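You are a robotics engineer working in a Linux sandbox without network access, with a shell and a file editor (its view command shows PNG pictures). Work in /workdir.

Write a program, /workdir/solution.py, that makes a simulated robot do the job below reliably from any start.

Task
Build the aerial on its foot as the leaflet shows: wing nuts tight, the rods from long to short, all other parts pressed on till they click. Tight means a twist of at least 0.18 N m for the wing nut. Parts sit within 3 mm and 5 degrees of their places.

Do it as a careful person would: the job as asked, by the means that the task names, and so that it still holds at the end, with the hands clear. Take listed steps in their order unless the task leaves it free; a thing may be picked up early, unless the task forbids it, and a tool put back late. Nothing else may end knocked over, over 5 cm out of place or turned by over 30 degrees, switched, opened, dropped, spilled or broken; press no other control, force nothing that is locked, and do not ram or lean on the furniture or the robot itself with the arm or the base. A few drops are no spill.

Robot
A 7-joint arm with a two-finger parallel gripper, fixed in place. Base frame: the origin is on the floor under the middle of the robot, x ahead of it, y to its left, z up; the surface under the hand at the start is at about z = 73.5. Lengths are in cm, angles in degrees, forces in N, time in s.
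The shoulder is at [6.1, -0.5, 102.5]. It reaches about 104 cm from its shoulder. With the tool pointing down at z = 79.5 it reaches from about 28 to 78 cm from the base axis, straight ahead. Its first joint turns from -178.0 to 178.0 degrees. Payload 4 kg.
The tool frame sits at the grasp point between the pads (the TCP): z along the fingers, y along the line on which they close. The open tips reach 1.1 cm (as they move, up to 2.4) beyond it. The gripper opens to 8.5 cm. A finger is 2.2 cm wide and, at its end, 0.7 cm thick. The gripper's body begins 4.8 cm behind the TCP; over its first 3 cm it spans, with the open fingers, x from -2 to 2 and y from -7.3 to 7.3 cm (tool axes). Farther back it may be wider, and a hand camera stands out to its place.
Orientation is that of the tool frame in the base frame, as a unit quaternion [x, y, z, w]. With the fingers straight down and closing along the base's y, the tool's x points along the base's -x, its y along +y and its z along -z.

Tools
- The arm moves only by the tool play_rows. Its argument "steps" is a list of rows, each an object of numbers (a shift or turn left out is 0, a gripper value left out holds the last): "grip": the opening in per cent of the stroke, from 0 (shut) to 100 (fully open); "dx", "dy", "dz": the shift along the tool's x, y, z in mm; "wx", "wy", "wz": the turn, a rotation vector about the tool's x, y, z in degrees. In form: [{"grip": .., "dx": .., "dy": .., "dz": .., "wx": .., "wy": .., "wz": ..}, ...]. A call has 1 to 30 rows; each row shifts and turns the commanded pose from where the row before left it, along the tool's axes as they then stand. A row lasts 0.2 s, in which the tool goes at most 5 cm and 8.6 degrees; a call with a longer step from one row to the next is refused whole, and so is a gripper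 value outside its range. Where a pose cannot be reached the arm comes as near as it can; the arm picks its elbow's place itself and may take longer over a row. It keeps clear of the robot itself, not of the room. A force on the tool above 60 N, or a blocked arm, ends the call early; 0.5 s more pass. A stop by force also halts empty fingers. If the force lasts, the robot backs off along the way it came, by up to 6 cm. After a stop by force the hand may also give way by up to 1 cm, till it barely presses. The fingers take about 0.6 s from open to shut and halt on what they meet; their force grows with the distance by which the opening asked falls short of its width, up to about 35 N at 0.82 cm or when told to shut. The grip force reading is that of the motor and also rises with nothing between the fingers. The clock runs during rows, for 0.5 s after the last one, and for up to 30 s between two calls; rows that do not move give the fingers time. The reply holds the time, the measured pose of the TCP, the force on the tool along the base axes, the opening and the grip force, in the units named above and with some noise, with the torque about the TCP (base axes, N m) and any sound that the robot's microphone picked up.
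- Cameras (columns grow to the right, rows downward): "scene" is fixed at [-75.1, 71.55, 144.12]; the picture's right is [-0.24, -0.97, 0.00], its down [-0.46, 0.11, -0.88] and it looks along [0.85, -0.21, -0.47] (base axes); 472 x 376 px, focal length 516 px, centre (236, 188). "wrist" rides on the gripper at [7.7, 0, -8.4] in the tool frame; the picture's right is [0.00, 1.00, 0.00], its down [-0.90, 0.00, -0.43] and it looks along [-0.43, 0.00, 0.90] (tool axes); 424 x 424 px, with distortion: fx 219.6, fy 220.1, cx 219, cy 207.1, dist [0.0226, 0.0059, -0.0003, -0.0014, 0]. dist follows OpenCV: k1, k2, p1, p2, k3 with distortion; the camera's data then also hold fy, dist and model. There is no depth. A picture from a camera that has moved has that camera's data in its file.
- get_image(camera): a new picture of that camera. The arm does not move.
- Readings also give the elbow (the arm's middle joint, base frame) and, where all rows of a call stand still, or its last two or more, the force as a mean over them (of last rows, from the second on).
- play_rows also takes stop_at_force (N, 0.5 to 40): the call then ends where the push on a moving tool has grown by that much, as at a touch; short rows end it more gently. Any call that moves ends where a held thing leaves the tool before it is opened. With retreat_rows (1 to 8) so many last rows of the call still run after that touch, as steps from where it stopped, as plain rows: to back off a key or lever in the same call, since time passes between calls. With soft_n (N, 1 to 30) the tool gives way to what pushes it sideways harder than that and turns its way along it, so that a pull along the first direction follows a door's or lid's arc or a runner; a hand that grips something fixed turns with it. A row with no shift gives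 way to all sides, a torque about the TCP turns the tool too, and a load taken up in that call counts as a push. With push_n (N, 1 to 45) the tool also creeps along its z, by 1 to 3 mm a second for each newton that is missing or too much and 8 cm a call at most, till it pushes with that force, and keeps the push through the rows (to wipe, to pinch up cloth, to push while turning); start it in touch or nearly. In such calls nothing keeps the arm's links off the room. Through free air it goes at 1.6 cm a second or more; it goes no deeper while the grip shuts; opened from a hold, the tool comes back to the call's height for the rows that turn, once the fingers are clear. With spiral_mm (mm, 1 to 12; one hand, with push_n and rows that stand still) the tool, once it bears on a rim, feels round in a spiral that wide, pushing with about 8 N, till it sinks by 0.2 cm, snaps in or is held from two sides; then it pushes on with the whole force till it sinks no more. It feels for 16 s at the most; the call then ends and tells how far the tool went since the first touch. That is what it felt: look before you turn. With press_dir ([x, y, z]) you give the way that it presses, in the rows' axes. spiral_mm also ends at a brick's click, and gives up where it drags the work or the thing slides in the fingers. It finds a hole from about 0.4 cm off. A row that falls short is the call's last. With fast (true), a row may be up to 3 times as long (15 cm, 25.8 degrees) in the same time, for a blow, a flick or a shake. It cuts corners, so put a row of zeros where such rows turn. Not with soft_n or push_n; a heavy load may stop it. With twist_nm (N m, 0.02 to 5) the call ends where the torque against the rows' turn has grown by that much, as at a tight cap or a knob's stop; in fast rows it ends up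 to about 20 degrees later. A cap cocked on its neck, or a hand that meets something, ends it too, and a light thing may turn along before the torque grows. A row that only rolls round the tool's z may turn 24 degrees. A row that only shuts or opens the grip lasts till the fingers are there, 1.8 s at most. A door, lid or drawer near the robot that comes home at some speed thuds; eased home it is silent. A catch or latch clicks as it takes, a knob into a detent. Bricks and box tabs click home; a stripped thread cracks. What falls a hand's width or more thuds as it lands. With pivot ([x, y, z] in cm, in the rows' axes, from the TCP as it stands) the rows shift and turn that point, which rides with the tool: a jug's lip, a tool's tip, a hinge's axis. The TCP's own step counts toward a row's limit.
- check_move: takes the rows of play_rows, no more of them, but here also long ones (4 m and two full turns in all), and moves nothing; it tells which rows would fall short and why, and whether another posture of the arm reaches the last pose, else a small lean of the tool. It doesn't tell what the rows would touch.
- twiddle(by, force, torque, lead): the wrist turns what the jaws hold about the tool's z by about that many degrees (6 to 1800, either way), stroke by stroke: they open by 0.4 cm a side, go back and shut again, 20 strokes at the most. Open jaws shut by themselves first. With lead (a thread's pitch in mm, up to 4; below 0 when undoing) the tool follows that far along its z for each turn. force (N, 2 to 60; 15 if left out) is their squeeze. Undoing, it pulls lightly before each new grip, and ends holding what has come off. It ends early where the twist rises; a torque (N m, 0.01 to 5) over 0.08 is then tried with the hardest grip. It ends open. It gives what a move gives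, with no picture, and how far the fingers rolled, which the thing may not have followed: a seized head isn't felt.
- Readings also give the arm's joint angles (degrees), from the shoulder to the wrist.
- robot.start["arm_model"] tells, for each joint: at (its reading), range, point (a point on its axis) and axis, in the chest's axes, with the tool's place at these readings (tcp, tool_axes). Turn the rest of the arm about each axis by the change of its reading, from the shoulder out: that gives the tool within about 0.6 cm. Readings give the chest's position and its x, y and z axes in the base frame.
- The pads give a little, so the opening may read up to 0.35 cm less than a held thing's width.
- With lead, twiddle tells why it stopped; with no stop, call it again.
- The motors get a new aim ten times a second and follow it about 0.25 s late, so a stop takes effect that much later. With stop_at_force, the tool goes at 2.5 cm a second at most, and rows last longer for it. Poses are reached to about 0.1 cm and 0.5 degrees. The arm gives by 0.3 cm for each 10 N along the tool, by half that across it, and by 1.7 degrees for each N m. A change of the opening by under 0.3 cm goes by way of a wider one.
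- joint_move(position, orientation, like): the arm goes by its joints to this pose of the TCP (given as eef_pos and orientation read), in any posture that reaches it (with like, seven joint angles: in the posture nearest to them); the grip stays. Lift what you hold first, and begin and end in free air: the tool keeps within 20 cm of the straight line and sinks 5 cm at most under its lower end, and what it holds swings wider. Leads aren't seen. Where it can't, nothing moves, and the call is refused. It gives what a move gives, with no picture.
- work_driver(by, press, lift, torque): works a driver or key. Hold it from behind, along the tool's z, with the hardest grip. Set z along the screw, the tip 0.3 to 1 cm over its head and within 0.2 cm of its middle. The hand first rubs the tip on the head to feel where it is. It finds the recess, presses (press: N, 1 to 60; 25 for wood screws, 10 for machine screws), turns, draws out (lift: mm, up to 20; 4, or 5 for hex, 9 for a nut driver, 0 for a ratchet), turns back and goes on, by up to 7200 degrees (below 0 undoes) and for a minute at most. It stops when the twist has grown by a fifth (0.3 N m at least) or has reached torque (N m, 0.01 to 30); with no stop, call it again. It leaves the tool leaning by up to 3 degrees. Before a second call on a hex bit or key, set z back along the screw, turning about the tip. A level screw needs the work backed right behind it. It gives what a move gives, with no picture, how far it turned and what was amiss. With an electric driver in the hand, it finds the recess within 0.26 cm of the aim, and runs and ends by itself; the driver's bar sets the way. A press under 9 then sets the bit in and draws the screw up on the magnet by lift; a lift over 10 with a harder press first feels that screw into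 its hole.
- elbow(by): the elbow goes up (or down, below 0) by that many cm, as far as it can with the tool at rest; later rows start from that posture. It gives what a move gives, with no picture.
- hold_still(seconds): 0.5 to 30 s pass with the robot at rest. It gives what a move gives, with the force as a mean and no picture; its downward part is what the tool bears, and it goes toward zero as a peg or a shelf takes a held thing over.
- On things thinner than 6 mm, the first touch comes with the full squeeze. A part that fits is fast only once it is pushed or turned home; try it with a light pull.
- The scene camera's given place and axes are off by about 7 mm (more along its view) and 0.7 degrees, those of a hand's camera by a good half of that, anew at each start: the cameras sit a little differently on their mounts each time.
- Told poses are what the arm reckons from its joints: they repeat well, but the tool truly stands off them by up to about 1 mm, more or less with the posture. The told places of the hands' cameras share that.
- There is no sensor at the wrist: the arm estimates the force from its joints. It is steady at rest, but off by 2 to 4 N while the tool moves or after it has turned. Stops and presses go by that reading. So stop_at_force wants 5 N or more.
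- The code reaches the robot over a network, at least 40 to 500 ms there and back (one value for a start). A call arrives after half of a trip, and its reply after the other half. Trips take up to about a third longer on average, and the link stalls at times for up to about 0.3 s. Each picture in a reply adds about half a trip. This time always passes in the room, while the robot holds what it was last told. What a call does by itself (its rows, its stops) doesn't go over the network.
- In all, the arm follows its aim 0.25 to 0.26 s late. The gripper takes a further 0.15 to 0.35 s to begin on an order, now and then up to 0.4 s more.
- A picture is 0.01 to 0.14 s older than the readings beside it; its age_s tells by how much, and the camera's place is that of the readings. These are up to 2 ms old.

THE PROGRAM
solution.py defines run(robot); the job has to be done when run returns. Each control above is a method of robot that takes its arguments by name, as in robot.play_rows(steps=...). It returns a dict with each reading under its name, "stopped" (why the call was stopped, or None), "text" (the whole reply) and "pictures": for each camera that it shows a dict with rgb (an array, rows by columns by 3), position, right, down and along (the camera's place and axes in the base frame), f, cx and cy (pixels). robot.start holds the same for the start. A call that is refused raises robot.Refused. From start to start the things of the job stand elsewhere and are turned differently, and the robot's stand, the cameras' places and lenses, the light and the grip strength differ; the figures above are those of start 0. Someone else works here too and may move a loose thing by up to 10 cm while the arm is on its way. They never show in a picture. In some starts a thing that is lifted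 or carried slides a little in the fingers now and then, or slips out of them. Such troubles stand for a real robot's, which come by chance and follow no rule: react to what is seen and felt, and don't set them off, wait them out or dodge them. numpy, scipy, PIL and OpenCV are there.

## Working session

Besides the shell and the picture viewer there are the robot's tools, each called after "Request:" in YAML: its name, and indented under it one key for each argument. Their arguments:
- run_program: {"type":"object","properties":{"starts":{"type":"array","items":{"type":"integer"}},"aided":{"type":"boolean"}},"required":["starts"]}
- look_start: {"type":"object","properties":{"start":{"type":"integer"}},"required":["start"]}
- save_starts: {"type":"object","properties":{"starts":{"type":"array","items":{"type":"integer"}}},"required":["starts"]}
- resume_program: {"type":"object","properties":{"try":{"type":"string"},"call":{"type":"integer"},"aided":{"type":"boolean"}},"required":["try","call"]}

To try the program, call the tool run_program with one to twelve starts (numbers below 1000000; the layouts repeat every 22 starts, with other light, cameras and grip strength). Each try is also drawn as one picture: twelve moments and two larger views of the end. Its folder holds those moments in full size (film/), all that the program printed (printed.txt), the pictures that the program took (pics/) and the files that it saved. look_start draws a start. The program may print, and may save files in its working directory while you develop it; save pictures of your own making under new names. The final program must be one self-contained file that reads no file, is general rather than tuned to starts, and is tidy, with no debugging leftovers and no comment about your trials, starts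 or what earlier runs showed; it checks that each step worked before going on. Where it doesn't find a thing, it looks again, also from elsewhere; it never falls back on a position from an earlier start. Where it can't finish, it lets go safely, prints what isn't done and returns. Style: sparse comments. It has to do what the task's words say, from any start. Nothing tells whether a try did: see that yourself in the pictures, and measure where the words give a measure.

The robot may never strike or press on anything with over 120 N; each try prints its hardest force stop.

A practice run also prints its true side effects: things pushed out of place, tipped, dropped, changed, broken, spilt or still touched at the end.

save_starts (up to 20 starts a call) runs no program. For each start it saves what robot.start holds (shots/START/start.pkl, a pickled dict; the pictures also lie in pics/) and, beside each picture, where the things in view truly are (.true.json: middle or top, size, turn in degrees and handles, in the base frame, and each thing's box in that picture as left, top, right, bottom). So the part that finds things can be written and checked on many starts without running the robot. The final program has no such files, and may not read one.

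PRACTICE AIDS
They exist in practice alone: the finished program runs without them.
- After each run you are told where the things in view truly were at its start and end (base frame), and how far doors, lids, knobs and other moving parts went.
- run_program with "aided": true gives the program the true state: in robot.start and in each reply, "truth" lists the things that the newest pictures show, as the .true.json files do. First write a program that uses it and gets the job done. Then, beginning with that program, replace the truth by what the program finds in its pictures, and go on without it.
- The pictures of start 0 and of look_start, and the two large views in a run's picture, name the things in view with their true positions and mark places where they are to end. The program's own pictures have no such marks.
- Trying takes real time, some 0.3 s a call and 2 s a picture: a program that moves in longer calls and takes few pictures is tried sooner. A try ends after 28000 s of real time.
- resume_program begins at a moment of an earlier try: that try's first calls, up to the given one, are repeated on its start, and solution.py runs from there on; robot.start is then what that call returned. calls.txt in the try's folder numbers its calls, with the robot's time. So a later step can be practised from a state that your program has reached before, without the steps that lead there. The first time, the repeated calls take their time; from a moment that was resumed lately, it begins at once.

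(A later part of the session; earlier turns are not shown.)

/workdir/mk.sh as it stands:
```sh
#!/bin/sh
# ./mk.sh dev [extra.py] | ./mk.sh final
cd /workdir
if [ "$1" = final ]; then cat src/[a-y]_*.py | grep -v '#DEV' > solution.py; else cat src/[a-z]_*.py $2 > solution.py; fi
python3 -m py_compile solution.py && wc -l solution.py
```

```bash
cd /workdir && cat src/d_parts.py
```

```text
# ---------------------------------------------------------------- parts

class Kind:
    """How one sort of part looks, may lie, can be held and goes on.

    cues: blobs, each with the point of the part that it marks. rests: the part's directions
    that may point up. grips: middle, closing axis and width; the first is used to mount it,
    with the fingertips at height tips. tubes: middle and width of round places to hold it by.
    stroke: how far above its seat it can first touch. fallen: what shows of it on its side.
    lines: the ends of its long, straight stretches.
    """

    def __init__(self, name, shape, cues, rests, grips, tips, stroke, clicks=False, tubes=(), fallen=None, lines=()):
        self.name, self.shape, self.cues, self.rests = name, shape, cues, rests
        self.grips = [(np.array(middle, float), axis, width) for middle, axis, width in grips]
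        self.tips, self.stroke, self.clicks = tips, stroke, clicks
        self.tubes, self.fallen, self.lines = tubes, fallen or shape, lines
        self.ups = np.unique([up * (s, s, 1) for up in rests for s in SIDES], axis=0)

    def look(self, T):
        return self.shape if T[2, 2] > .7 else self.fallen

    def levelled(self, T):
        """T, turned about the part's middle into the nearest way to lie."""
        return T @ turn_about(self.shape.middle, swing(max(self.ups, key=T[2, :3].dot), T[2, :3]))


def rod_kind(name, length, ends=8):
    tubes = [((0, y, ROD_AXIS), .7) for out in np.arange(3.4, length / 2 - .5, 1.9) for y in (-out, out)]
    legs = [(.4 * s * X, Y, 2.2) for s in SIDES]
    return Kind(name, rod_shape(length, ends), [(BLACK, 1.4 * Z)], (Z, X, -Z), [(1.5 * Z, X, 1.8), *legs],
                tips=1.05, stroke=.85, clicks=True, tubes=tubes,
                lines=[[(0, s * y, ROD_AXIS) for y in (1.8, 6.2)] for s in SIDES])


saddle = Kind('saddle', SADDLE, [(BLUE, .5 * Z)], (Z, unit(.2 * Y - Z), -Z, X),
              [(.4 * Z, X, 3.6), (.4 * Z, Y, 7)], tips=.15, stroke=4.3)
boom = Kind('boom', BOOM, [(RED, (19.6, 0, 1))], (Z, Y, -Y),
            [((u, 0, .75), axis, 1.5) for u in (-1.8, -5.5, 3.5, -9, 7) for axis in (Y, Z)], tips=.3, stroke=2.,
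            fallen=FALLEN_BOOM, lines=[[(u, s * .75, 1.2) for u in (9, 18)] for s in SIDES])
plate = Kind('clamp plate', PLATE, [(HOLE, (0, 2.5, .9))], (Z, X),
             [(.45 * Z, X, 2.2), (.45 * Z, Y, 7), (.45 * Z, Z, .9)], tips=.18, stroke=2.)
nut = Kind('wing nut', NUT, [(HOLE, Z), (STEEL, Z), (GREY, Z)],
           unit(np.array([Z, -Z, (.24, .965, -.11), (-.24, .965, -.11), (0, .89, -.45)])),
           [(1.5 * Z, X, 2.95), (.7 * Z, Y, 1.35), (.85 * Z, Z, 1.7)], tips=.45, stroke=1.1, fallen=FALLEN_NUT)
dipole = Kind('dipole', DIPOLE, [(PALE, 1.8 * Z)], (Z, -Z, X), [(1.7 * Z, X, 3.6)], tips=1.05, stroke=.85,
              clicks=True, tubes=[((x, y, 1.22), .6) for x in (-1.4, 1.4) for y in (-8, -4.2, 4.2, 8)],
              lines=[[(x, s * y, 1.22) for y in (2.8, 8)] for x in (-1.4, 1.4) for s in SIDES])
balun = Kind('balun', BALUN, [(GREEN, Z)], (Z, X, Y, -Z),
             [(Z, X, 1.9), (Z, Y, 2.9), (Z, Z, 2)], tips=1.15, stroke=.9, clicks=True)
cover = Kind('cover', COVER, [(ORANGE, .75 * Z)], (Z, X, Y, -Z),
             [(.75 * Z, X, 3.6), (.75 * Z, Y, 4.6)], tips=.3, stroke=1.1, clicks=True)
reflector = rod_kind('reflector', 25)
long_rod = rod_kind('long rod', 18)
medium_rod = rod_kind('medium rod', 15.5)
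short_rod = rod_kind('short rod', 13)
any_rod = rod_kind('rod', 11, ends=0)
RODS = reflector, long_rod, medium_rod, short_rod
FAMILIES = (saddle,), (cover,), (balun,), (boom,), RODS, (dipole,), (plate,), (nut,)

# The leaflet's steps: each part and its seat in the foot's frame, x towards the red cap.
LEAFLET = [(saddle, (0, 0, 6.6)), (boom, (0, 0, 7.4)), (plate, (0, 0, 8.9)),
           (nut, (0, -2.5, 9.8)), (nut, (0, 2.5, 9.8)),
           (dipole, (-14.2, 0, 8.07)), (reflector, (-20, 0, 8.07)),
           (balun, (-14.2, 0, 9.67)), (cover, (-14.2, 0, 10.57)),
           (long_rod, (-8.8, 0, 8.07)), (long_rod, (-4.6, 0, 8.07)),
           (medium_rod, (4.6, 0, 8.07)), (medium_rod, (9, 0, 8.07)),
           (short_rod, (13.4, 0, 8.07)), (short_rod, (17.8, 0, 8.07))]


def family_of(kind):
    return next(family for family in FAMILIES if kind in family)


def typical(family):
    return any_rod if family is RODS else family[0]


def centred(shape, T, shots, slack, blockers=()):
    """The best of several fits along a rod, going by the edges that cross it."""
    fits = [Fit(shape, T @ pose(y * Y), shots, slack, blockers, (3, 2, 2)) for y in (0, -.35, .35, -.7, .7)]
    return max(fits, key=lambda fit: fit.crosswise)


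def rod_by_length(kinds, T, shots, slack, blockers=()):
    """The kind of rod that goes on just as far as the tube's edges do."""
    lines = Fit(ROD_GAUGE, T, shots, slack, blockers, (2, 2)).lines
    out, clear = np.hstack([(abs(o.points[:, 1]), o.weight) for o in lines])
    usual = clear[out < 6].sum() / max((out < 6).sum(), 1)
    return max(kinds, key=lambda kind: (clear - .45 * usual)[out < kind.shape.corners[:, 1].max()].sum())


class Part:
    def __init__(self, kind, T, score=1., flat=True):
        self.kind, self.pose, self.score, self.flat = kind, T, score, flat
        self.put_aside = False

    @property
    def boxes(self):
        return self.pose @ self.kind.shape.solids

    @property
    def middle(self):
        return apply(self.pose, self.kind.shape.middle)


# ---------------------------------------------------------------- bench

TABLE_HEIGHT = 73.5
DOUBTFUL, LIKELY, SURE = .36, .48, .6
ALL_TILTS = [0 * Z, *28 * circle(6), *50 * circle(8)]
STAND = box((-25, -15, 0), (15, 15, 108))


def largest_patch(mask, points):
    mask = cv2.morphologyEx(mask.astype(np.uint8), cv2.MORPH_OPEN, np.ones((3, 3)))
    contours = cv2.findContours(mask, cv2.RETR_EXTERNAL, cv2.CHAIN_APPROX_SIMPLE)[0]
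    contour = max(contours, key=cv2.contourArea, default=np.zeros((1, 1, 2), int))[:, 0]
    return points[contour[:, 1], contour[:, 0], :2].astype(np.float32)


class Bench:
    """What is known of the board, the leaflet, the aerial and the loose parts."""

    def __init__(self):
        self.level = TABLE_HEIGHT + BOARD_THICKNESS
        self.foot, self.board, self.surveys = None, None, 0
        self.leaflet, self.mounted, self.loose, self.carried = [], [], [], []
        self.vanished, self.mistaken = [], []

    @property
    def todo(self):
        return [(kind, place) for kind, place in LEAFLET
                if not any(p.kind is kind and np.allclose(p.pose[:3, 3], place) for p in self.mounted)]

    @property
    def rods_left(self):
        return [kind for kind in RODS if kind in dict(self.todo)]

    def landmarks(self):
        """Shapes, their poses on the foot and what hides them; the last shows best how the foot is turned."""
        parts = [p for p in self.mounted if p.kind in (saddle, boom)][-1:]
        return [(FOOT, np.eye(4), joined([p.boxes for p in self.mounted])),
                *[(p.kind.shape, p.pose, joined([q.boxes for q in self.mounted if q is not p])) for p in parts]]

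    def spot_foot(self, shot):
        shape, base, hiding = self.landmarks()[-1]
        fits = []
        for seed in blobs(shot, DISC, self.level + 1):
            facing = bearing(seed) - 90 if self.foot is None else bearing(self.foot[:3, 0])
            rough = Fit(FOOT, slid(FOOT, pose(seed - Z, facing * Z), shot, 3.5)[1], [shot])
            if rough.overall > .25:
                turns = [rough.pose @ turn(yaw * Z) for yaw in range(-90, 90, 3)]
                T = max((slid(shape, T @ base, shot, .4, [T @ hiding]) for T in turns), key=first)[1]
                fit = Fit(shape, T, [shot], FLAT, [T @ inv(base) @ hiding])
                fits.append((fit.score * min(rough.share / .7, 1), fit.pose @ inv(base)))
        score, T = max(fits, key=first, default=(0, None))
        log('foot', *[f[0] for f in fits]) #DEV
        self.foot = T if score > LIKELY else self.foot
        return score > LIKELY

    def track_foot(self, shot):
        """Follows small shifts of the foot; tells whether it is still about where it was."""
        for shape, base, hiding in self.landmarks():
            blockers = [self.foot @ hiding]
            fit = Fit(shape, slid(shape, self.foot @ base, shot, .8, blockers)[1], [shot], FLAT, blockers)
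            log('track', fit.overall, fit.share, delta(inv(self.foot @ base) @ fit.pose)) #DEV
            if fit.share > .25 and fit.overall < DOUBTFUL:
                return False
        if fit.share > .25:
            self.foot = fit.pose @ inv(base)
        return True

    def sits(self, part, shots):
        """Whether the shots agree with a part being in its place on the aerial."""
        T = self.foot @ part.pose
        fit = Fit(part.kind.shape, T, shots, FLAT, [self.aerial([p for p in self.mounted if p is not part])])
        log('sits', part.kind.name, fit.overall, fit.share, delta(inv(T) @ fit.pose)) #DEV
        least = .55 if part.kind in (balun, cover) else .3  # the bare dipole shows some of their edges too
        return fit.share < .3 or fit.overall > least and near(T, fit.pose, .3, 5)

    def map_board(self, shot):
        """Finds the board's edges and the leaflet that stands behind it."""
        blockers = [self.aerial()]
        guess = max((slid(BOARD, self.foot @ turn(a * Z), shot, 10, blockers) for a in range(-15, 16)), key=first)[1]
        fit = Fit(BOARD, guess, [shot], FLAT, blockers, (6, 4, 3, 2, 2))
        log('board', fit.score, fit.share, delta(inv(self.foot) @ fit.pose)) #DEV
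        if fit.score < DOUBTFUL:
            raise Trouble("the board's edges are not seen")
        frame, half = fit.pose, BOARD.corners.max(0)[:2]
        self.board = frame @ BOARD.solids[0]

        points, tone = shot.from_above(self.level, 62, .3)
        tone, flat = blur(tone, .7), apply(inv(frame), points)
        seen = shot.sees(points.reshape(-1, 3)).reshape(tone.shape[:2])
        paper = seen & (tone[..., 0] > -.2) & (tone[..., 1] > .04) & (abs(flat[..., 1] - half[1] - 11) < 10)
        rim = cv2.approxPolyDP(cv2.convexHull(largest_patch(paper & (abs(flat[..., 0]) < half[0]), flat)), 1, True)
        edges = [(a, b) for a, b in zip(rim[:, 0], np.roll(rim[:, 0], -1, 0)) if abs(b[0] - a[0]) > 25]
        whole_side = half * (-1, 1) + (0, 3), half + (0, 3)
        a, b = min(edges, key=lambda e: e[0][1] + e[1][1], default=whole_side)
        foot = frame @ pose((*(a + b) / 2, 0), wrap(bearing(b - a), 180) * Z)
        reach = norm(b - a) / 2 + 1
        self.leaflet = [[foot @ turn(-28 * X) @ box((-reach, 0, -1), (reach, 15, 30))]]

    def inside(self, points):
        """How far points lie inside the board's edges, along its length and its width."""
        return (1 - abs(apply(inv(self.board), points)[..., :2])) * norm(self.board[:3, :2], axis=0)

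    def levels(self, point):
        inside = self.inside(point).min()
        on_foot = norm((point - self.foot[:3, 3])[:2]) < 7.5
        options = (0, inside > -2), (-BOARD_THICKNESS, inside < 2), (DISC_HEIGHT, on_foot)
        return [self.level + z for z, possible in options if possible]

    def floor(self, part):
        """The lowest height that a part can reach down to where it lies."""
        return self.level - BOARD_THICKNESS * (self.inside(corners(part.boxes)).min() < 2)

    def ground(self):
        table = self.board @ box((-2, -1.1, -5), (2, 4, -1))
        return np.array([self.board, table])

    def aerial(self, mounted=None):
        parts = self.mounted if mounted is None else mounted
        return self.foot @ joined([FOOT.solids, *[p.boxes for p in parts]])

    def fixtures(self, mounted=None):
        return joined([[STAND], *self.leaflet, *([] if self.foot is None else [self.aerial(mounted)])])

    def clutter(self, but=None):
        return joined([p.boxes for p in self.loose if p is not but])

    def on_record(self, kind):
        return [p for p in self.loose if p.kind is kind]

    def wanted(self, kinds):
        """How many parts of these kinds are still to be mounted and not on record."""
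        needed = sum(kind in kinds for kind, _ in self.todo)
        return needed - sum(p.kind in kinds for p in self.loose + self.carried)

    @property
    def missing(self):
        return [family for family in FAMILIES if self.wanted(family) > 0]

    def search(self, shots, other_shots=(), least=LIKELY, thorough=False):
        """Puts the missing parts that the shots show on record."""
        for family in self.missing:
            found = self.spot(family, self.wanted(family), shots, other_shots, thorough)
            log('search', *found) if found else 0 #DEV
            self.loose += [p for p in found if p.score > least]

    def review(self, shot, point):
        """Strikes parts near a point from the record where the shot shows them gone."""
        for part in list(self.loose):
            if 0 < norm(part.middle - point) < 17:
                blockers = [self.fixtures(), self.clutter(part)]
                fit = Fit(part.kind.look(part.pose), part.pose, [shot], FLAT, blockers, (4, 2))
                if fit.share > .7 and fit.score < DOUBTFUL - .08:
                    log('gone', part, fit.score) #DEV
                    self.loose.remove(part)
                    self.vanished.append(part)

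    def doubt(self, part):
        self.loose.remove(part)
        self.mistaken.append(part)

    def hider(self, kind):
        """The loose part nearest to where a missing one was or seemed to be; those traces are then used up."""
        traces = joined([p.boxes for p in self.vanished + self.mistaken if p.kind in family_of(kind)])
        part = min(self.loose, key=lambda p: gap(p.boxes, traces) + p.flat)
        for record in (self.vanished, self.mistaken):
            record[:] = [p for p in record if gap(part.boxes, p.boxes) > 2.5]
        return part

    def confirm(self, part, shots):
        """Measures a part afresh; strikes it from the record if it is not there."""
        family, blockers = family_of(part.kind), [self.fixtures(), self.clutter(part)]
        guesses = [slid(typical(family).look(part.pose), part.pose, shots[0], .7, blockers)[1]]
        anchor = part.kind.shape.middle
        if part.kind is boom:
            upright = guesses[0] @ turn_about(anchor, swing(Z, guesses[0][2, :3]))
            along = [slid(BOOM, upright @ pose(u * X), shots[0], .7, blockers) for u in range(-9, 10)]
            guesses += [max(along, key=first)[1], upright @ turn_about(anchor, 90 * X)]
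        else:
            seed = apply(guesses[0], anchor)
            guesses += self.guesses(typical(family), seed, anchor, shots[0], blockers, self.leans(part.kind, seed))
        if part.kind.tubes and not part.flat:
            guesses += self.rolls(typical(family), part.pose, shots, blockers)
        found = self.identify(family, [part.pose, *guesses], shots, blockers)
        log('confirm', part, found) #DEV
        if found.score < DOUBTFUL:
            self.doubt(part)
            return False
        vars(part).update(vars(found))
        return True

    def on_bench(self, point, overhang=0):
        along, across = self.inside(point) + overhang
        return along > -25 and across > (-14 if apply(inv(self.board), point)[1] > 0 else .2)

    def seeds(self, kind, shots):
        """Blobs on the bench that hint at a kind: each one's place, its anchor, its shot and the tilts to try."""
        seeds = [(norm((seed - shot.place[:3, 3])[:2]) + 100 * (cue is GREY), seed, anchor, shot)
                 for shot in shots for cue, anchor in kind.cues for seed in blobs(shot, cue, self.level + 1)]
        return [(seed, anchor, shot, self.leans(kind, seed)) for _, seed, anchor, shot in sorted(seeds, key=first)]

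    def odd_seeds(self, kind, shots):
        """The same for blobs at any height on which several shots agree: a part may hang on the aerial."""
        seeds, known = [], joined([self.fixtures(), self.clutter()])
        for cue, anchor in kind.cues:
            rays = [(shot, seed) for shot in shots for seed in blobs(shot, cue, self.level + 6)]
            eyes, ends = np.reshape([(shot.place[:3, 3], seed) for shot, seed in rays], (-1, 2, 3)).swapaxes(0, 1)
            for shot, seed in rays:
                line = np.array([shot.at_height(seed, self.level + height) for height in np.arange(0, 14, .4)])
                votes = np.exp(-2 * (np.cross(line[:, None] - eyes, unit(ends - eyes)) ** 2).sum(2)).sum(1)
                seed = line[votes.argmax()]
                if votes.max() > 1.3 and self.on_bench(seed) and gap(cube(seed, .2), bulky(known), .1) > 0:
                    seeds.append((norm(seed - shot.place[:3, 3]) / 15 - votes.max(), seed, anchor, shot))
        return [(*seed[1:], ALL_TILTS) for seed in sorted(seeds, key=first)[:14]]

    def perches(self, kind, shots, known):
        """Rows of places near the aerial where a part's anchor may be: behind each blob, and along the boom."""
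        heights = self.level + np.arange(0, 15, .6)
        rows = [np.array([shot.at_height(seed, z) for z in heights]) for shot in shots
                for seed in blobs(shot, kind.cues[0][0], self.level + 6)
                if shot.sees(shot.at_height(seed, self.level)[None], [known])[0]]
        rows = [row[norm((row - self.foot[:3, 3])[:, :2], axis=1) < (42 if kind is boom else 28)] for row in rows]
        beside = [(u, v, 9.3) for u in np.arange(-22, 20, .4) for v in (-1.8, 0, 1.8)]
        return [row for row in rows if len(row)] + np.split(apply(self.foot, beside), 9) * (kind is dipole)

    def slants(self, kind, shots):
        """Rough poses of a long part at any slant, by streaks that nothing known explains; the best first."""
        anchor, options = np.array(kind.cues[0][1]), []
        lines = np.array([np.linspace(a, b, 4) for a, b in kind.lines]) - anchor
        hinge = unit(np.cross(lines[0, -1] - lines[0, 0], Z))
        turns = np.array([turn(yaw * Z) @ turn(pitch * hinge) for pitch in range(-36 * (kind is boom), 80, 6)
                          for yaw in np.arange(0, 360, 6 / np.cos(np.radians(pitch)))])
        lines = np.einsum('nij,lpj->nlpi', turns[:, :3, :3], lines)
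        known = joined([self.aerial()[len(FOOT.solids):], self.clutter()])
        streaks = [(shot, shot.streaks(self.board, known)) for shot in shots]
        for places in self.perches(kind, shots, known):
            matches = [shot.follows(streak, places[:, None, None, None] + lines).clip(0)
                       for shot, streak in streaks if shot.sees(places).any()]
            if matches[1:]:
                match = np.sqrt(np.sum(matches, 0) - .7 * np.max(matches, 0)).sum(2)
                i, j = np.unravel_index(match.argmax(), match.shape)
                options.append((match.max(), pose(places[i]) @ turns[j] @ pose(-anchor)))
        return [T for _, T in sorted(options, key=first, reverse=True)]

    def rolls(self, kind, T, shots, blockers):
        """The likeliest poses of a long part that has about this pose, but for a roll about its length."""
        pivot, axis = np.mean(kind.lines, (0, 1)), unit(np.subtract(*kind.lines[0]))
        poses = [T @ turn_about(pivot, roll * axis) for roll in range(-180, 180, 30)]
        return [P for _, P in sorted((shifted(kind.shape, P, shots, blockers) for P in poses), key=first)[-4:]]

    def spot_slanted(self, family, shots):
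        kind, blockers = typical(family), [self.fixtures(), self.clutter()]
        for T in self.slants(kind, shots)[:6]:
            views = sorted(shots, key=lambda s: -Outline(kind.shape, T, s, blockers).share)[:4]
            yield self.identify(family, self.rolls(kind, T, views, blockers), views, blockers)

    def spot(self, family, count, shots, other_shots, thorough=False):
        found, tried, kind = [], np.zeros((0, 3)), typical(family)
        seeds = self.seeds(kind, shots)
        if thorough and kind.lines:
            found = list(self.spot_slanted(family, shots))
        elif thorough:
            seeds = self.odd_seeds(kind, shots) + seeds
        for seed, anchor, shot, tilts in seeds:
            sure = [p.boxes for p in found if p.score > SURE]
            blockers = [self.fixtures(), self.clutter(), *sure]
            if len(sure) >= count:
                break
            if (norm(tried - seed, axis=1) < .6).sum() > 1 or not self.on_bench(seed, norm(anchor[:2])):
                continue
            if shot.sees(shot.at_height(seed, seed[2] - (tilts is not ALL_TILTS)) + .35 * circle(4), blockers).all():
                tried = np.vstack([tried, seed])
                others = [s for s in (*shots, *other_shots) if s is not shot and s.sees(seed[None], blockers)[0]]
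                views = [shot] + sorted(others, key=lambda s: norm(s.place[:3, 3] - seed))[:2]
                guesses = self.guesses(kind, seed, anchor, shot, blockers, tilts)
                part = self.identify(family, guesses, views, blockers)
                errors = sum(p.kind in family and norm(p.middle - part.middle) < 1.5 for p in self.mistaken)
                part.score = DOUBTFUL + (part.score - DOUBTFUL) * .4 ** errors
                found.append(part)
        kept = []
        for part in sorted(found, key=lambda p: -p.score):
            rivals = [p.boxes for p in self.loose if p.kind in family or p.score > part.score - .15]
            rivals = joined([*rivals, *[p.boxes for p in kept]])
            if part.score > DOUBTFUL and gap(part.boxes, rivals) > -.25 and not self.in_aerial(part):
                kept.append(part)
        self.spare = kept[count:] #DEV
        return kept[:count]

    def in_aerial(self, part):
        twins = [apply(self.foot, p.middle) for p in self.mounted if p.kind in family_of(part.kind)]
        return any(norm(part.middle - twin) < 1.3 for twin in twins) or gap(part.boxes, bulky(self.aerial())) < -.6

    def leans(self, kind, seed):
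        """Tilts worth trying, as rotation vectors: a short part may lean on the board's edge or on the disc."""
        inside, from_foot = self.inside(seed), (seed - self.foot[:3, 3]) * (1, 1, 0)
        k = inside.argmin()
        edges = (inside[k], self.board[:3, k] * apply(inv(self.board), seed)[k]), (norm(from_foot) - 7.5, from_foot)
        return [0 * Z] + [lean * np.cross(Z, unit(outward)) for distance, outward in edges for lean in (17, 34)
                          if abs(distance) < 2.5 and kind in (saddle, balun, cover)]

    def guesses(self, kind, seed, anchor, shot, blockers, tilts):
        """Rough poses of a part whose anchor shows at the seed, for each way it may lie."""
        span, best = norm(kind.shape.corners - anchor, axis=1).max(), []
        for up, lean in itertools.product(kind.rests, tilts):
            half_turn = abs(up[2]) == 1 and not np.any(anchor[:2])
            tried = []
            for yaw in np.arange(0, 180 if half_turn else 360, np.clip(30 / span, 2, 12)):
                T = turn(lean) @ turn(yaw * Z) @ upended(up)
                height = apply(T, anchor)[2] - apply(T, kind.shape.corners)[:, 2].min()
                place = seed if seed[2] > self.level + 4 else shot.at_height(seed, np.mean(self.levels(seed)) + height)
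                tried.append(slid(kind.look(T), moved_to(T, place - apply(T, anchor)), shot, .6, blockers))
            best.append(max(tried, key=first))
        matches = sorted(map(first, best))[-7:]
        least = max(.7 * matches[-1], matches[0])
        return [T for i, (match, T) in enumerate(best) if match >= max(.22, least if i else .4 * matches[-1])]

    def could_lie(self, shape, T):
        """Whether a part in this pose has ground under its middle and is not sunk into it."""
        ground, under = joined([self.ground(), self.aerial([])]), apply(T, shape.middle)
        under[2] = apply(T, shape.corners)[:, 2].min()
        return gap(cube(under, .3), ground) < .1 and gap(T @ shape.solids, ground) > -.3

    def could_lean(self, kind, T, blockers):
        """Whether a part in this pose has the board's edge or another thing to lean on, maybe one that it hides."""
        boxes = T @ (self.rods_left[0] if kind is any_rod else kind).shape.solids
        inside = self.inside(corners(boxes)).min(1)
        propped = inside.min() < .5 and inside.max() > -.5 or gap(boxes, joined(blockers)) < .4
        things = joined([self.ground(), *blockers])
        hidden = [p.boxes for f in self.missing if typical(f) is not kind for p in self.vanished if p.kind in f]
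        held_up = propped and gap(boxes, things) < .6 or gap(boxes, joined(hidden)) < .4
        return held_up and gap(T @ kind.shape.solids, bulky(things)) > -.35

    def settle(self, kind, guess, shots, blockers):
        """The best fit near a guess, resting on level ground unless it clearly leans, and how odd it is."""
        shape = kind.look(guess)
        free = Fit(shape, ranged(shape, guess, shots, blockers), shots, FREE, blockers, (6, 4, 3, 3, 2, 2))
        starts = [T for T in (free.pose, guess) if max(kind.ups @ T[2, :3]) > np.cos(np.radians(12))]
        fits = [(free, .04 if self.could_lean(kind, free.pose, blockers) else .3)]
        for T in starts[:1]:
            level = kind.levelled(T)
            for z in self.levels(apply(T, shape.middle)):
                lying = lifted(shape, level, shots[0], z - apply(level, shape.corners)[:, 2].min())
                flat = Fit(shape, lying, shots, FLAT, blockers, (3, 2, 2))
                fits.append((flat, 0 if self.could_lie(shape, flat.pose) else .15))
        fit, oddness = max(fits, key=lambda f: f[0].score - f[1])
        return fit, oddness + .03 * (fit.pose[2, 2] < .7)

    def identify(self, family, guesses, shots, blockers):
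        """The part of a family that explains the shots best, with a score from 0 to 1."""
        if not guesses:
            return Part(family[0], np.eye(4), 0)
        settled = [self.settle(typical(family), T, shots, blockers) for T in guesses]
        rough, oddness = max(settled, key=lambda s: s[0].rank - s[1])
        merit, slack = rough.score - oddness, rough.slack
        kind, T = family[0], rough.pose
        if family is RODS and merit > DOUBTFUL:
            T = centred(any_rod.shape, T, shots, slack, blockers).pose
            kind = rod_by_length(self.rods_left, T, shots, slack, blockers)
        fit = Fit(kind.look(T), T, shots, slack, blockers, (2, 2))
        part = Part(kind, fit.pose, merit * min(fit.share / .7, 1), slack is FLAT)
        part.pose = raised(part.pose, max(self.floor(part) - lowest(part.boxes), 0))
        part.fit = fit #DEV
        return part
```

```bash
cd /workdir && cat src/c_arm.py src/e_plan.py
```

```text
# ---------------------------------------------------------------- arm

WRIST, REACH, FULL_OPEN, AWAY_FROM_MAST = 31, 72.5, 8.5, 112


class Trouble(Exception):
    """A step did not work out."""


class Refusal(Trouble):
    """The robot declined a move."""


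def tip(width):
    """How far the fingertips reach beyond the TCP at this opening."""
    return np.sqrt(5.7 ** 2 - (width / 2 - .6) ** 2) - 3.3


@functools.lru_cache
def hand_boxes(width):
    """Pads, links, body, wrist and cameras, in the tool frame."""
    w, t = width / 2, tip(width)
    boxes = [box((-1.1, s * w, t - 3.8), (1.1, s * (w + .72), t)) for s in SIDES]
    for s in SIDES:
        knuckle = (0, s * (5.6 + .16 * w), -6.4 - .56 * w)
        boxes += [box((-.8, s * (w + .7), t - 5), (.8, s * (w + 1.45), t - 1)),
                  bar((0, s * (w + 1.6), t - 4.7), knuckle, 1.4, .75),
                  bar((0, s * (w + .7), t - 4), (0, s * 1.3, -7.7), 1.95, .55)]
    return np.array(boxes + [box((-2, -6.3 - .24 * w, -9.5), (2, 6.3 + .24 * w, -5.8)),
                             box((-2, -3, -7), (2, 3, -4.8)),
                             box((-3.8, -4.2, -14), (3.8, 4.2, -7.5)),
                             box((-4.6, -4.6, -36), (4.6, 4.6, -14)),
                             box((4, -4.7, -17.5), (8, 4.7, -13.5)),
                             pose((7.7, 0, -8.5), -25.5 * Y) @ box((-4.5, -2.2, -3), (2.2, 2.2, .4))])


def pointing_down(place, yaw, pitch=0):
    """A tool pose whose camera looks towards yaw."""
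    return pose(place, yaw * Z) @ turn((180 - pitch) * Y)


class Arm:
    def __init__(self, robot):
        self.robot, self.reading = robot, robot.start
        self.snaps = self.pops = 0
        self.camera, self.barred = Camera(), []
        model = robot.start['arm_model']
        chest = frame(robot.start['chest position'], *robot.start['chest axes'][1:])
        self.zero = np.array(model['at'])
        self.limits = np.transpose(model['range']) - np.outer(SIDES, (14, 8, 14, 4, 14, 6, 15))
        self.limits[:, 0] = -AWAY_FROM_MAST, AWAY_FROM_MAST
        self.hinges = apply(chest, model['point'])
        self.axes = unit(model['axis'] @ chest[:3, :3].T)
        self.tool_at_zero = chest @ frame(model['tcp'], *model['tool_axes'][1:])
        self.shoulder = np.r_[self.hinges[0, :2], self.hinges[1, 2]]
        self.aim = self.pose
        self.eye = inv(self.pose) @ told_place(robot.start['pictures']['wrist'])

    @property
    def pose(self):
        return pose(self.reading['eef_pos'], Rotation.from_quat(self.reading['orientation']).as_rotvec(degrees=True))

    @property
    def width(self):
        return self.reading['width']

    @property
    def squeeze(self):
        return self.reading['gripper_force']

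    @property
    def joints(self):
        return np.array(self.reading['joint angles'])

    @property
    def wound(self):
        """How far a tool that points down is turned anticlockwise from having its camera on the far side."""
        return wrap(bearing(self.pose[:3, 0]) - bearing(self.wrist(self.pose)))

    def forward(self, joints):
        """The tool's pose at these joint angles, and the Jacobian there."""
        T, hinges, axes = np.eye(4), [], []
        for hinge, axis, by in zip(self.hinges, self.axes, joints - self.zero):
            hinges.append(apply(T, hinge))
            axes.append(T[:3, :3] @ axis)
            T = T @ turn_about(hinge, by * axis)
        T = T @ self.tool_at_zero
        return T, np.c_[np.cross(axes, T[:3, 3] - hinges), 30 * np.array(axes)].T

    def solve(self, T, joints):
        """Joint angles for T that keep the third one as given."""
        for _ in range(25):
            now, jacobian = self.forward(joints)
            error = np.r_[T[:3, 3] - now[:3, 3], 30 * np.radians(rotation_of(T @ inv(now)))]
            if norm(error) < .05:
                return wrap(joints)
            jacobian[:, 2] = 0
            step = np.degrees(jacobian.T @ np.linalg.solve(jacobian @ jacobian.T + np.eye(6), error))
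            joints = joints + step * min(1, 25 / abs(step).max())
        return None

    def wrist(self, T):
        return T[:3, 3] - WRIST * T[:3, 2] - self.shoulder

    def reaches(self, T):
        wrist = self.wrist(T)
        return norm(wrist) < REACH and norm(wrist[:2]) > 26

    def pulled_in(self, T):
        """T, moved towards the robot as far as its reach demands."""
        wrist = self.wrist(T)
        excess = norm(wrist[:2]) - np.sqrt((REACH - .7) ** 2 - wrist[2] ** 2)
        return pose(-max(excess, 0) * unit(wrist * (1, 1, 0))) @ T

    def posture(self, T):
        """Joint angles for T with the elbow up and the joints clear of their stops, or None."""
        heading, options = bearing(self.wrist(T)), []
        for third in (0, -15, 15, -30, 30, -45, 45):
            joints = self.solve(T, np.array([heading, 40, third, 80, 0, 60, bearing(T[:3, 0]) - heading]))
            spare = -1 if joints is None else np.minimum(joints - self.limits[0], self.limits[1] - joints).min()
            if spare > 0 and self.allows(joints):
                options.append((abs(third) - 3 * min(spare, 8), joints))
            if spare > 8 and options:
                break
        return min(options, key=first, default=(0, None))[1]

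    def allows(self, joints):
        at_mast = joints[1] < 46 and joints[0] > 84 + .3 * joints[1]
        return not at_mast and all(abs(joints - q).max() > 12 for q in self.barred)

    def listen(self, reply):
        heard = str(reply.get('heard', ''))
        self.snaps += heard.count('snap')
        self.pops += heard.count('pop')
        return reply

    def call(self, name, **arguments):
        """Runs one of the robot's controls and returns why it stopped, if it did."""
        try:
            self.reading = self.listen(getattr(self.robot, name)(**arguments))
        except self.robot.Refused as why:
            raise Refusal(f'a move was refused ({why})') from None
        return self.reading['stopped']

    def play(self, way, **options):
        """Plays the rows that lead through these poses and returns why it stopped, if it did."""
        steps = [inv(A) @ B for A, B in zip(way, way[1:])]
        rows = [dict(zip(('dx', 'dy', 'dz', 'wx', 'wy', 'wz'), np.r_[10 * D[:3, 3], rotation_of(D)].tolist()))
                for D in steps]
        for i in range(0, len(rows), 30):
            stopped = self.call('play_rows', steps=rows[i:i + 30], **options)
            if stopped:
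                break
        self.aim = self.pose if stopped or apart(self.pose, way[-1])[0] > 1 else way[-1]
        return stopped

    def go(self, *poses, step=3.5):
        stopped = self.play(stepped([self.aim, *poses], step))
        if stopped or apart(self.pose, poses[-1])[0] > 1:
            raise Trouble(stopped or 'a move fell short')

    def roll(self, degrees, place, step=22.6, **options):
        """Rolls the tool about its fingers on its way to a place."""
        T, shares = self.aim, np.linspace(0, 1, int(abs(degrees) / step) + 2)
        return self.play([pose(s * (place - T[:3, 3])) @ T @ turn(s * degrees * Z) for s in shares], **options)

    def jump(self, T, joints):
        """Goes to T by the joints, in stages where the tool would stray far, and by rows where that is refused."""
        halfway = (self.joints + joints) / 2
        middle = self.forward(halfway)[0]
        if apart(middle, between(self.pose, T, .5))[0] > 14 or middle[2, 3] < min(self.pose[2, 3], T[2, 3]) - 3:
            self.jump(middle, halfway)
            return self.jump(T, joints)
        try:
            stopped = self.call('joint_move', position=T[:3, 3].tolist(), like=joints.tolist(),
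                                orientation=Rotation.from_matrix(T[:3, :3]).as_quat().tolist())
        except Refusal:
            log('refused', self.joints, joints) #DEV
            self.barred = [joints, *self.barred[:5]]
            return self.go(*[self.forward(q)[0] for q in np.linspace(self.joints, joints, 8)[1:-1]], T)
        self.aim = self.pose if stopped else T
        if stopped:
            raise Trouble(stopped)

    def feel(self, shift, step=.1):
        """Shifts the tool till it meets something; returns the way that is left."""
        way, end, before, snaps = unit(shift), pose(shift) @ self.aim, np.inf, self.snaps
        while True:
            stopped = self.play(stepped([self.aim, end], step), stop_at_force=5.5 + 5 * step)
            left = (end - self.pose)[:3, 3] @ way
            if not stopped:
                return left
            if 'as much as was asked' not in stopped:
                raise Trouble(stopped)
            self.aim = pose(-left * way) @ end
            # The force reading is noisy, so only a second stop at the same place counts.
            if left > before - .04 or left < .02 or self.snaps > snaps:
                return left
            before = left

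    def sink(self, height, step=.1):
        return self.feel((height - self.aim[2, 3]) * Z, step)

    def grip(self, width):
        """Orders this opening, waits till the fingers stand and returns the opening reached."""
        before = np.inf
        for _ in range(4):
            self.call('play_rows', steps=[{'grip': float(min(100 * width / FULL_OPEN, 100))}])
            squeezing = width < self.width and self.squeeze > 12
            if abs(self.width - width) < .08 or abs(self.width - before) < .03 or squeezing:
                break
            before = self.width
        return self.width

    def shot(self, carried=()):
        picture = self.listen(self.robot.get_image(camera='wrist'))['pictures']['wrist']
        tool = told_place(picture) @ inv(self.eye)
        return Shot(picture, self.camera, tool, hand_boxes(self.width)[:-3], [p.boxes for p in carried])


# ---------------------------------------------------------------- planning

SAFE_HEIGHT, STAND_OFF, LIFT = 14.5, 5., 2.5
STRAIGHT_OUT = [pose(-LIFT * Z)]


class Grasp:
    """A way to hold a part: the tool's pose in the part's frame and the width between the pads.

    play: by how much that width may shrink as the part swings round between them.
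    way_out: the poses, from the tool's own, through which the part is drawn clear.
    """

    def __init__(self, hold, width, cost=0., play=0.):
        self.hold, self.width, self.cost, self.play = hold, width, cost, play
        self.opening, self.way_out, self.for_mounting = None, STRAIGHT_OUT, False

    def holds(self, width):
        return abs(width - self.width) < .35 if self.for_mounting else .2 < width < self.width + .75

    def fits(self, shape):
        """Whether the open hand clears a shape and the shut pads get a good bite of it."""
        clear = gap(self.hold @ hand_boxes(self.width + .8), shape.solids, .3) > .1
        bite = box((-1.1, -self.width / 2 - 1, -1), (1.1, self.width / 2 + 1, tip(self.width - self.play)))
        return clear and gap(self.hold @ bite[None], shape.solids) < -.35

    def hand(self, spare):
        """The pads when shut, then the whole hand when open by so much more, pads first."""
        return joined([hand_boxes(self.width - self.play)[:2], hand_boxes(self.width + spare)])


def mounting_grasps(kind):
    middle, axis, width = kind.grips[0]
    return [Grasp(frame((*middle[:2], kind.tips + tip(width)), s * axis, -Z), width) for s in SIDES]


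def awkwardness(slant):
    return slant / 50 + (slant / 45) ** 3


def leanings(axis, down):
    """Directions for the fingers, square to a closing axis, each with its cost."""
    straight = unit(down - axis * (axis @ down))
    ways = [apply(turn(pitch * axis), straight) for pitch in range(-70, 71, 10)]
    return [(z, awkwardness(angle(z, down)) + max(angle(z, down) - 52, 0)) for z in ways if z @ down > .3]


def slanting_grasps(kind, up):
    """Grasps on a part's faces and round its tubes, from all sides that face up."""
    grips = [(*grip, (.6, .3, 0, -.3, -.8, -1.3)) for grip in kind.grips]
    grips += [(np.array(middle), apply(turn(a * Y), X), width, (.6, .4, .22))
              for middle, width in kind.tubes for a in range(0, 180, 9)]
    for middle, axis, width, depths in grips:
        lever = norm(middle - kind.shape.middle)
        for (z, effort), depth, s in itertools.product(leanings(axis, -up), depths, SIDES):
            hold = frame(middle + (depth - tip(width)) * z, s * axis, z)
            yield Grasp(hold, width, lever / 3 + effort + 3 * (.7 - depth))


def low_grasps(kind, up):
    """Grasps with the pads' lowest corners just above the ground, also askew to the part's faces."""
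    rim, grips = kind.shape.corners, kind.grips + [(np.array(m), unit(np.cross(Y, up)), w) for m, w in kind.tubes]
    thinnest = min(width for _, axis, width in grips if abs(axis @ up) < .72)
    grips = [(middle, unit(axis - up * (axis @ up)), width, 3.2 + norm(middle - kind.shape.middle) / 3, 0)
             for middle, axis, width in grips if abs(axis @ up) < .28]
    for axis in circle(24, up)[:12] if norm(np.ptp(rim, axis=0)) < 8.5 else ():
        middle, width = (rim.min(0) + rim.max(0)) / 2, round(np.ptp(rim @ axis), 1)
        middle = middle + ((rim @ axis).min() + width / 2 - middle @ axis) * axis
        grips.append((middle, axis, width, 20, width - thinnest))
    for middle, axis, width, cost, play in grips:
        corner = middle + ((rim @ up).min() + .13 - middle @ up) * up
        for (z, effort), s, short in itertools.product(leanings(axis, -up), SIDES, (0, .8)):
            edge, ahead = unit(np.round([up - z * (z @ up), z - up * (z @ up)], 6))
            hold = frame(corner + 1.1 * edge - short * ahead - tip(width - play) * z, s * axis, z)
            yield Grasp(hold, width, cost + effort + 10 * short, play)


@functools.lru_cache(4)
def moving_grasps(kind, up):
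    """All grasps of a part that has this direction up, each with the height of its lowest point."""
    up = unit(np.array(up))
    grasps = itertools.chain(mounting_grasps(kind), slanting_grasps(kind, up), low_grasps(kind, up))
    return [(g, lowest(upended(up) @ g.hold @ g.hand(.8))) for g in grasps if g.hold[:3, 2] @ up < -.3]


@functools.lru_cache(20000)
def release(kind, grasp):
    """The best way to let go of a part held so: its cost and the part's pose over level ground."""
    hand, back, options = corners(grasp.hold @ grasp.hand(.8)), -grasp.hold[:3, 2], []
    middle, rim = kind.shape.middle, kind.shape.middle - kind.shape.corners
    for up, slant in itertools.product(kind.ups[kind.ups @ back > -.1], (0, 13, 25)):
        top, beyond = (apply(turn(unit(np.cross(up, back)) * a), up) for a in (slant, slant + 12))
        height = max(*rim @ top, ((middle - hand) @ top).max() + .13)
        fall, falls_right = height - max(rim @ up), not slant or max(rim @ beyond) > max(rim @ top)
        if fall < 1 and height < 2.8 and falls_right:
            cost = angle(up, Z) / 6 + slant / 8 + 2 * fall + awkwardness(angle(top, back))
            options.append((cost, raised(upended(top), height - middle @ top)))
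    return min(options, key=first, default=(np.inf, None))


def backed(T, distance):
    return T @ pose(-distance * Z)


def swept(poses, boxes, step=2.5):
    return joined([T @ boxes for T in stepped(poses, step)])


def finished_aerial(steps=len(LEAFLET)):
    return [Part(kind, pose(seat)) for kind, seat in LEAFLET[:steps]]


class Planner:
    def __init__(self, arm, bench):
        self.arm, self.bench, self.failed = arm, bench, []

    def avoid(self, T):
        """Rules out, for a while, a tool pose in which the fingers did not get hold of a part."""
        self.failed = [T, T @ turn(180 * Z), *self.failed[:8]]

    def above(self, T, load):
        """T backed off along the fingers till the load is at a height that is safe to travel at."""
        rise = max(self.bench.level + SAFE_HEIGHT - lowest(T @ load), 0)
        back = min(rise / -T[2, 2], 15)
        return self.arm.pulled_in(raised(backed(T, back), rise + back * T[2, 2]))

    def lookouts(self, T):
        """Poses above T and off to its sides, for other angles of view."""
        hand = hand_boxes(self.arm.width)
        above = self.above(T, hand)
        views = [self.arm.pulled_in(pose(8 * s * unit(T[:3, 1] * (1, 1, 0))) @ above) for s in SIDES]
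        views.sort(key=lambda V: abs(norm(self.arm.wrist(V)) - 50))
        free = [V for V in views if gap(swept([V, above], hand), self.bench.fixtures()) > 1.5]
        return [V for V in free if self.arm.posture(V) is not None] + [above]

    def route(self, T, load):
        """Poses and joint angles that lead to T by joint moves, clear of everything."""
        arm, here, fixtures = self.arm, self.arm.pose, self.bench.fixtures()
        middle = between(here, T, .5)[:3, 3] - arm.shoulder
        hub = arm.shoulder + 48 * unit(middle * (1, 1, 0)) + middle[2] * Z
        detours = [[], [moved_to(here, T[:3, 3])], [moved_to(T, here[:3, 3])], [moved_to(here, hub), moved_to(T, hub)]]
        for height, detour in itertools.product((0, 7, 14), detours):
            poses = [arm.pulled_in(raised(V, height)) for V in detour] + [T]
            postures = [arm.posture(V) for V in poses]
            if all(q is not None for q in postures):
                way = joined([arm.forward(q)[0] @ load for a, b in zip([arm.joints, *postures], postures)
                              for q in np.linspace(a, b, int(abs(b - a).max() / 4) + 3)[1:-1]])
                if gap(way, fixtures, 1.) > .6 and lowest(way) > self.bench.level + 6:
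                    return list(zip(poses, postures))
        raise Trouble('the arm finds no free way')

    def opening(self, part, grasp, but, mounted=None, room=.6):
        """How wide the fingers can open to take or leave the part with this grasp; 0 if they cannot."""
        arm, bench, T = self.arm, self.bench, part.pose @ grasp.hold
        if not (arm.reaches(T) and arm.reaches(backed(T, STAND_OFF))) or any(near(T, F, .5, 15) for F in self.failed):
            return 0
        ground, fixtures, clutter = bench.ground(), bench.fixtures(mounted), bench.clutter(but)
        if gap(T @ grasp.hand(.8), joined([ground, fixtures, clutter]), .2) < .1:
            return 0
        above = self.above(T, joined([inv(T) @ part.boxes, grasp.hand(0)]))
        for spare in (2.4, 1.6, 1.1, .8):
            if grasp.width + spare < FULL_OPEN and gap(T @ grasp.hand(spare), ground, .2) > .1:
                pads, body = (swept([above, backed(T, STAND_OFF), T], b) for b in np.split(grasp.hand(spare), [4]))
                if (gap(body, fixtures, 2.) > room and gap(pads, fixtures, .3) > .15
                        and gap(joined([pads, body]), clutter, .7) > spare / 4):
                    return grasp.width + spare if all(arm.posture(V) is not None for V in (T, above)) else 0
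        return 0

    def comes_clear(self, part, grasp, but, mounted=None, room=.6):
        """Whether part and hand get out and up without coming nearer to things than is safe, or than they are."""
        T = part.pose @ grasp.hold
        held, way = inv(T) @ part.boxes, [T @ step for step in grasp.way_out]
        way.append(self.above(way[-1], joined([held, grasp.hand(0)])))
        for boxes, step in ((held, 1), (grasp.hand(0), 2.5)):
            for things, least in ((self.bench.fixtures(mounted), room), (self.bench.clutter(but), .1)):
                if gap(swept(way, boxes, step), things, 2.) < min(least, gap(T @ boxes, things, 2.) - .15):
                    return False
        return len(way) == 2 or all(self.arm.reaches(V) and self.arm.posture(V) is not None for V in way[1:])

    def direct(self, part, but, mounted=None, room=.6):
        """The grasp that lets the part go straight onto the aerial, if it can be had."""
        grasps = mounting_grasps(part.kind) if part.flat and part.pose[2, 2] > .999 else []
        for grasp in grasps:
            T = part.pose @ grasp.hold
            grasp.opening, grasp.for_mounting = self.opening(part, grasp, but, mounted, room), True
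            # The camera is best on the far side, or for the boom on the side of its mounting holes.
            grasp.cost = -grasp.hold[0, 0] * 9 if part.kind is boom else -T[:3, 0] @ unit(self.arm.wrist(T))
        grasps = [g for g in grasps if g.opening and self.comes_clear(part, g, but, mounted, room)]
        return min(grasps, key=lambda g: g.cost - g.opening, default=None)

    def ways_out(self, T):
        """Ways to draw a part clear: back along the fingers, or else aside from under the aerial."""
        yield STRAIGHT_OUT
        for distance, way in itertools.product((4, 8), circle(8) @ self.bench.foot[:3, :3].T):
            yield [inv(T) @ pose(.6 * Z + share * distance * way) @ T for share in (.1, 1)]

    def for_moving(self, part, tilt=180, tries=None):
        """A grasp with which the part can be laid down in the open, as upright as may be and within this tilt."""
        kind, ground, options = part.kind, self.bench.floor(part), []
        for grasp, low in moving_grasps(kind, tuple(part.pose[2, :3].round(3))):
            T = part.pose @ grasp.hold
            if part.pose[2, 3] + low > ground + .1 and self.arm.reaches(T):
                cost, lying = release(kind, grasp)
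                if lying is not None and angle(lying[2, :3], Z) <= tilt:
                    options.append((cost + grasp.cost - .3 * T[:3, 0] @ unit(self.arm.wrist(T)), grasp))
        grasps = (copy.copy(grasp) for _, grasp in sorted(options, key=first) if grasp.fits(kind.shape))
        for grasp in itertools.islice(grasps, tries):
            grasp.opening = self.opening(part, grasp, part)
            for grasp.way_out in self.ways_out(part.pose @ grasp.hold) if grasp.opening else ():
                if self.comes_clear(part, grasp, part):
                    return grasp
        return None

    def obstacle(self, part):
        """The loose part that keeps the fingers from this one, if any."""
        loose, self.bench.loose = self.bench.loose, []
        grasp = self.for_moving(part)
        self.bench.loose = loose
        if not grasp:
            return None
        T = part.pose @ grasp.hold
        way = swept([T, backed(T, STAND_OFF)], joined([grasp.hand(.8), inv(T) @ part.boxes]))
        return min((p for p in loose if p is not part), key=lambda p: gap(p.boxes, way), default=None)

    def overhung(self, part):
        """Whether the aerial would keep the hand from a part by the time it is needed."""
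        kinds = [kind for kind, _ in LEAFLET]
        aerial = finished_aerial(kinds.index(part.kind) + kinds.count(part.kind) - 1)
        under = gap(raised(part.boxes, 7), self.bench.aerial(aerial), 10.) < 9
        return under and part.kind is not boom and not part.put_aside and not self.direct(part, part, aerial, 1.2)

    def landed(self, part):
        """The part as it comes to lie when it is let go just over the board."""
        T = part.kind.levelled(part.pose)
        return Part(part.kind, raised(T, self.bench.level - lowest(T @ part.kind.shape.solids)))

    def handy(self, part, aerial, room):
        """Whether a part can be mounted from where it lies, or else be turned further up."""
        tilt = angle(part.pose[2, :3], Z)
        if tilt < 45:
            return self.direct(part, None, aerial, room)
        return part.kind is boom or self.for_moving(part, tilt - 45, 8)

    def places(self, kind, grasp, aerial, room):
        """Poses on the board where a held part can be let go with so much room round it, the best first."""
        bench, here, lying = self.bench, self.arm.pose, release(kind, grasp)[1]
        things = joined([bench.fixtures(aerial), bench.clutter()])
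        spots = apply(bench.board, [(u, v, 1) for u in np.linspace(-.92, .92, 33) for v in np.linspace(-.6, .8, 11)])
        spots = [s for s in spots if 34 < norm((s - self.arm.shoulder)[:2]) < 67]
        spots.sort(key=lambda s: .08 * norm(s - here[:3, 3]) - .4 * min(bench.inside(s).min(), 10)
                   - gap(box(s, s + (.1, .1, 12))[None], things, 7.))
        turns = sorted((turn(a * Z) @ lying for a in range(0, 360, 15)), key=lambda P: apart(P @ grasp.hold, here)[1])
        for spot, P in itertools.product(spots[:180], turns):
            part = Part(kind, pose(spot) @ P)
            clear = bench.inside(corners(part.boxes)).min() > -4 and gap(part.boxes, things) > room
            if clear and self.opening(part, grasp, None) and self.comes_clear(part, grasp, None):
                yield part

    def free_place(self, kind, grasp):
        """Where to lay a held part so that it can be taken again, if possible at any later step."""
        mounted = self.bench.mounted
        later = mounted if kind is boom else finished_aerial()
        for aerial, room in ((later, 2.5), (later, 1.3), (mounted, 1.3), (mounted, .4)):
            for part in itertools.islice(self.places(kind, grasp, aerial, room), 150):
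                if room < 1 or self.handy(self.landed(part), aerial, room - .5):
                    return part.pose
        raise Trouble(f'there is no free place for the {kind.name}')
```

```bash
cd /workdir && ./mk.sh final && awk 'length>120' solution.py; cat dev/ps.sh dev/sm.sh; cat src/z_dev.py
```

```text
2092 solution.py
#!/bin/sh
for d in /workdir/runs/$1_*; do echo "== $(basename $d) $(grep -c MOUNTED $d/log.txt)"; grep -E "PILE|nopile|TROUBLE|FAIL|Error|HEARD" $d/log.txt | sed 's/^ *\([0-9]*\) #[0-9]* /\1 /; s/TROUBLE //; s/; the commanded.*//; s/is not where it was seen/NW/; s/the fingers //; s/the //g; s/is in sight/NS/' | cut -c1-50 | awk '{t=$1; $1=""; if($0==p){n++}else{if(p!="")printf "%s%s%s; ", t0,p,(n>1?" x" n:""); p=$0;n=1;t0=t}} END{print t0 p (n>1?" x" n:"")}'; done
#!/bin/sh
for d in /workdir/runs/$1_*; do echo "== $(basename $d) $(grep -c MOUNTED $d/log.txt) $(tail -1 $d/log.txt) $(tail -2 $d/printed.txt | tr '\n' ' ')"; grep -E "TROUBLE|HEARD|TIGHT|slack|snug|pressed|CRASH|Error|refused| rim " $d/log.txt | cut -c1-${2:-110}; done


import os, pickle, time, traceback
NM={'saddle':'boom saddle','boom':'aerial boom','clamp plate':'clamp plate','wing nut':'wing nut','dipole':'dipole loop','balun':'balun block','cover':'dipole cover','reflector':'reflector rod','long rod':'long director rod','medium rod':'medium director rod','short rod':'short director rod'}
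HT={'saddle':1.5,'boom':1.5,'clamp plate':.9,'wing nut':1.8,'dipole':2.5,'balun':2,'cover':1.5}
class DEV: resume=None; now=[]; truth=[]; t=0; n=0; out=None; job=None
def delta(T): return np.r_[T[:3,3],rotation_of(T)]
def show(a):
    if isinstance(a,Part):
        name=NM[a.kind.name] if a.kind else 'aerial foot'
        c=apply(a.pose,[-1.07*(a.kind is boom),0,HT.get(a.kind.name,2.2)/2 if a.kind else 5.45])
        s='<%s %.2f (%.1f,%.1f) t%.0f'%(a.kind.name[:6] if a.kind else 'foot',a.score,*c[:2],angle(a.pose[:3,2],Z))
        T=[t for t in DEV.truth if t['name']==name]
        if T:
            t=min(T,key=lambda t:round(norm(c-t['centre'])/3)); e=c-t['centre']
            s+=' e%.2f,%.2f,%.2f y%.0f'%(*e,wrap(bearing(a.pose[:3,0])-t['yaw'],180))+(' T%d'%t['tilt'] if t['tilt'] else '')
        return s+'>'
    if isinstance(a,np.ndarray): return '['+' '.join(('%.2f'%v if abs(v)<10 else '%.0f'%v).replace('0.','.') for v in a)+']'
    if isinstance(a,float): return '%.2f'%a
    return str(a)[:110]
def log(*a):
    s='%4.0f #%d '%(DEV.t,DEV.n-1)+' '.join(show(x) for x in a)
    if DEV.out: DEV.out.write(s+'\n'); DEV.out.flush()
    elif os.environ.get('LOG'): print(s)
def state(job):
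    b=job.bench; f=lambda L:[(p.kind.name,p.pose,p.score) for p in L]
    return dict(level=b.level,foot=None if b.foot is None else b.foot.copy(),board=b.board,leaflet=b.leaflet,mounted=f(b.mounted),loose=f(b.loose),carried=f(b.carried),seat=job.arm.camera.seat,white=job.arm.camera.white,hold=job.grasp and (job.grasp.hold,job.grasp.width))
class Spy:
    def __init__(s,r): s.r=r; s.start=DEV.resume[0] if DEV.resume else r.start; pickle.dump(dict(s.start),open('start.pk','wb')); s.Refused=r.Refused; s.calls=open('calls.log','w'); s.w=r.start['width']
    def __getattr__(s,name):
        def f(**k):
            r=getattr(s.r,name)(**k)
            if name=='get_image':
                T=r.get('truth') or []
                DEV.truth=T+[t for t in DEV.truth if t not in T][:40]
                d=dict(r['pictures']['wrist'],truth=T,width=s.w,t=DEV.t,state=state(DEV.job),tool=told_place(r['pictures']['wrist'])@inv(DEV.job.arm.eye)); DEV.n+=1
                with open('shots.pk','ab') as o: pickle.dump(d,o)
            else:
                DEV.t=r['time']; s.w=r['width']; DEV.now=r.get('truth') or []
                o={a:b for a,b in k.items() if a not in('steps','position','orientation','like')}
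                print(r['time'],name,len(k.get('steps',[])),k.get('steps',[{}])[0].get('grip',''),o or '',r['eef_pos'],'F',r['contact_force'],'T',r['torque'],'w',r['width'],r['gripper_force'],'j',[round(v) for v in r['joint angles']],r.get('heard',''),(r['stopped'] or '')[:70],'REACH' if 'out of reach' in r['text'] else '',file=s.calls,flush=True)
                if r.get('heard') and r['heard']!='snap': log('HEARD',r['heard'])
            return r
        return f
_init=Job.__init__
def _spy_init(s,r):
    _init(s,r); DEV.job=s
    if DEV.resume:
        st=DEV.resume[1]; b=s.bench; s.arm.reading=r.r.start; s.arm.aim=s.arm.pose
        s.arm.camera.seat,s.arm.camera.white=st['seat'],st['white']
        for k in ('level','foot','board','leaflet'): setattr(b,k,st[k])
        for k in ('mounted','loose','carried'): setattr(b,k,[Part({k.name:k for k,_ in LEAFLET}[n],T,sc) for n,T,sc in st[k]])
        if len(b.mounted)>5: s.tight=[p for p in b.mounted if p.kind is nut]
        s.grasp=st['hold'] and Grasp(*st['hold']); s.get_bearings=s.survey=lambda:None
Job.__init__=_spy_init
_run=run
def run(robot):
    DEV.out=open('log.txt','w')
    try: _run(Spy(robot))
    except Exception: log('CRASH'); DEV.out.write(traceback.format_exc()); print('CRASH')
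    import resource
    log('END cpu',time.process_time(),'MB',resource.getrusage(0).ru_maxrss//1000)
```

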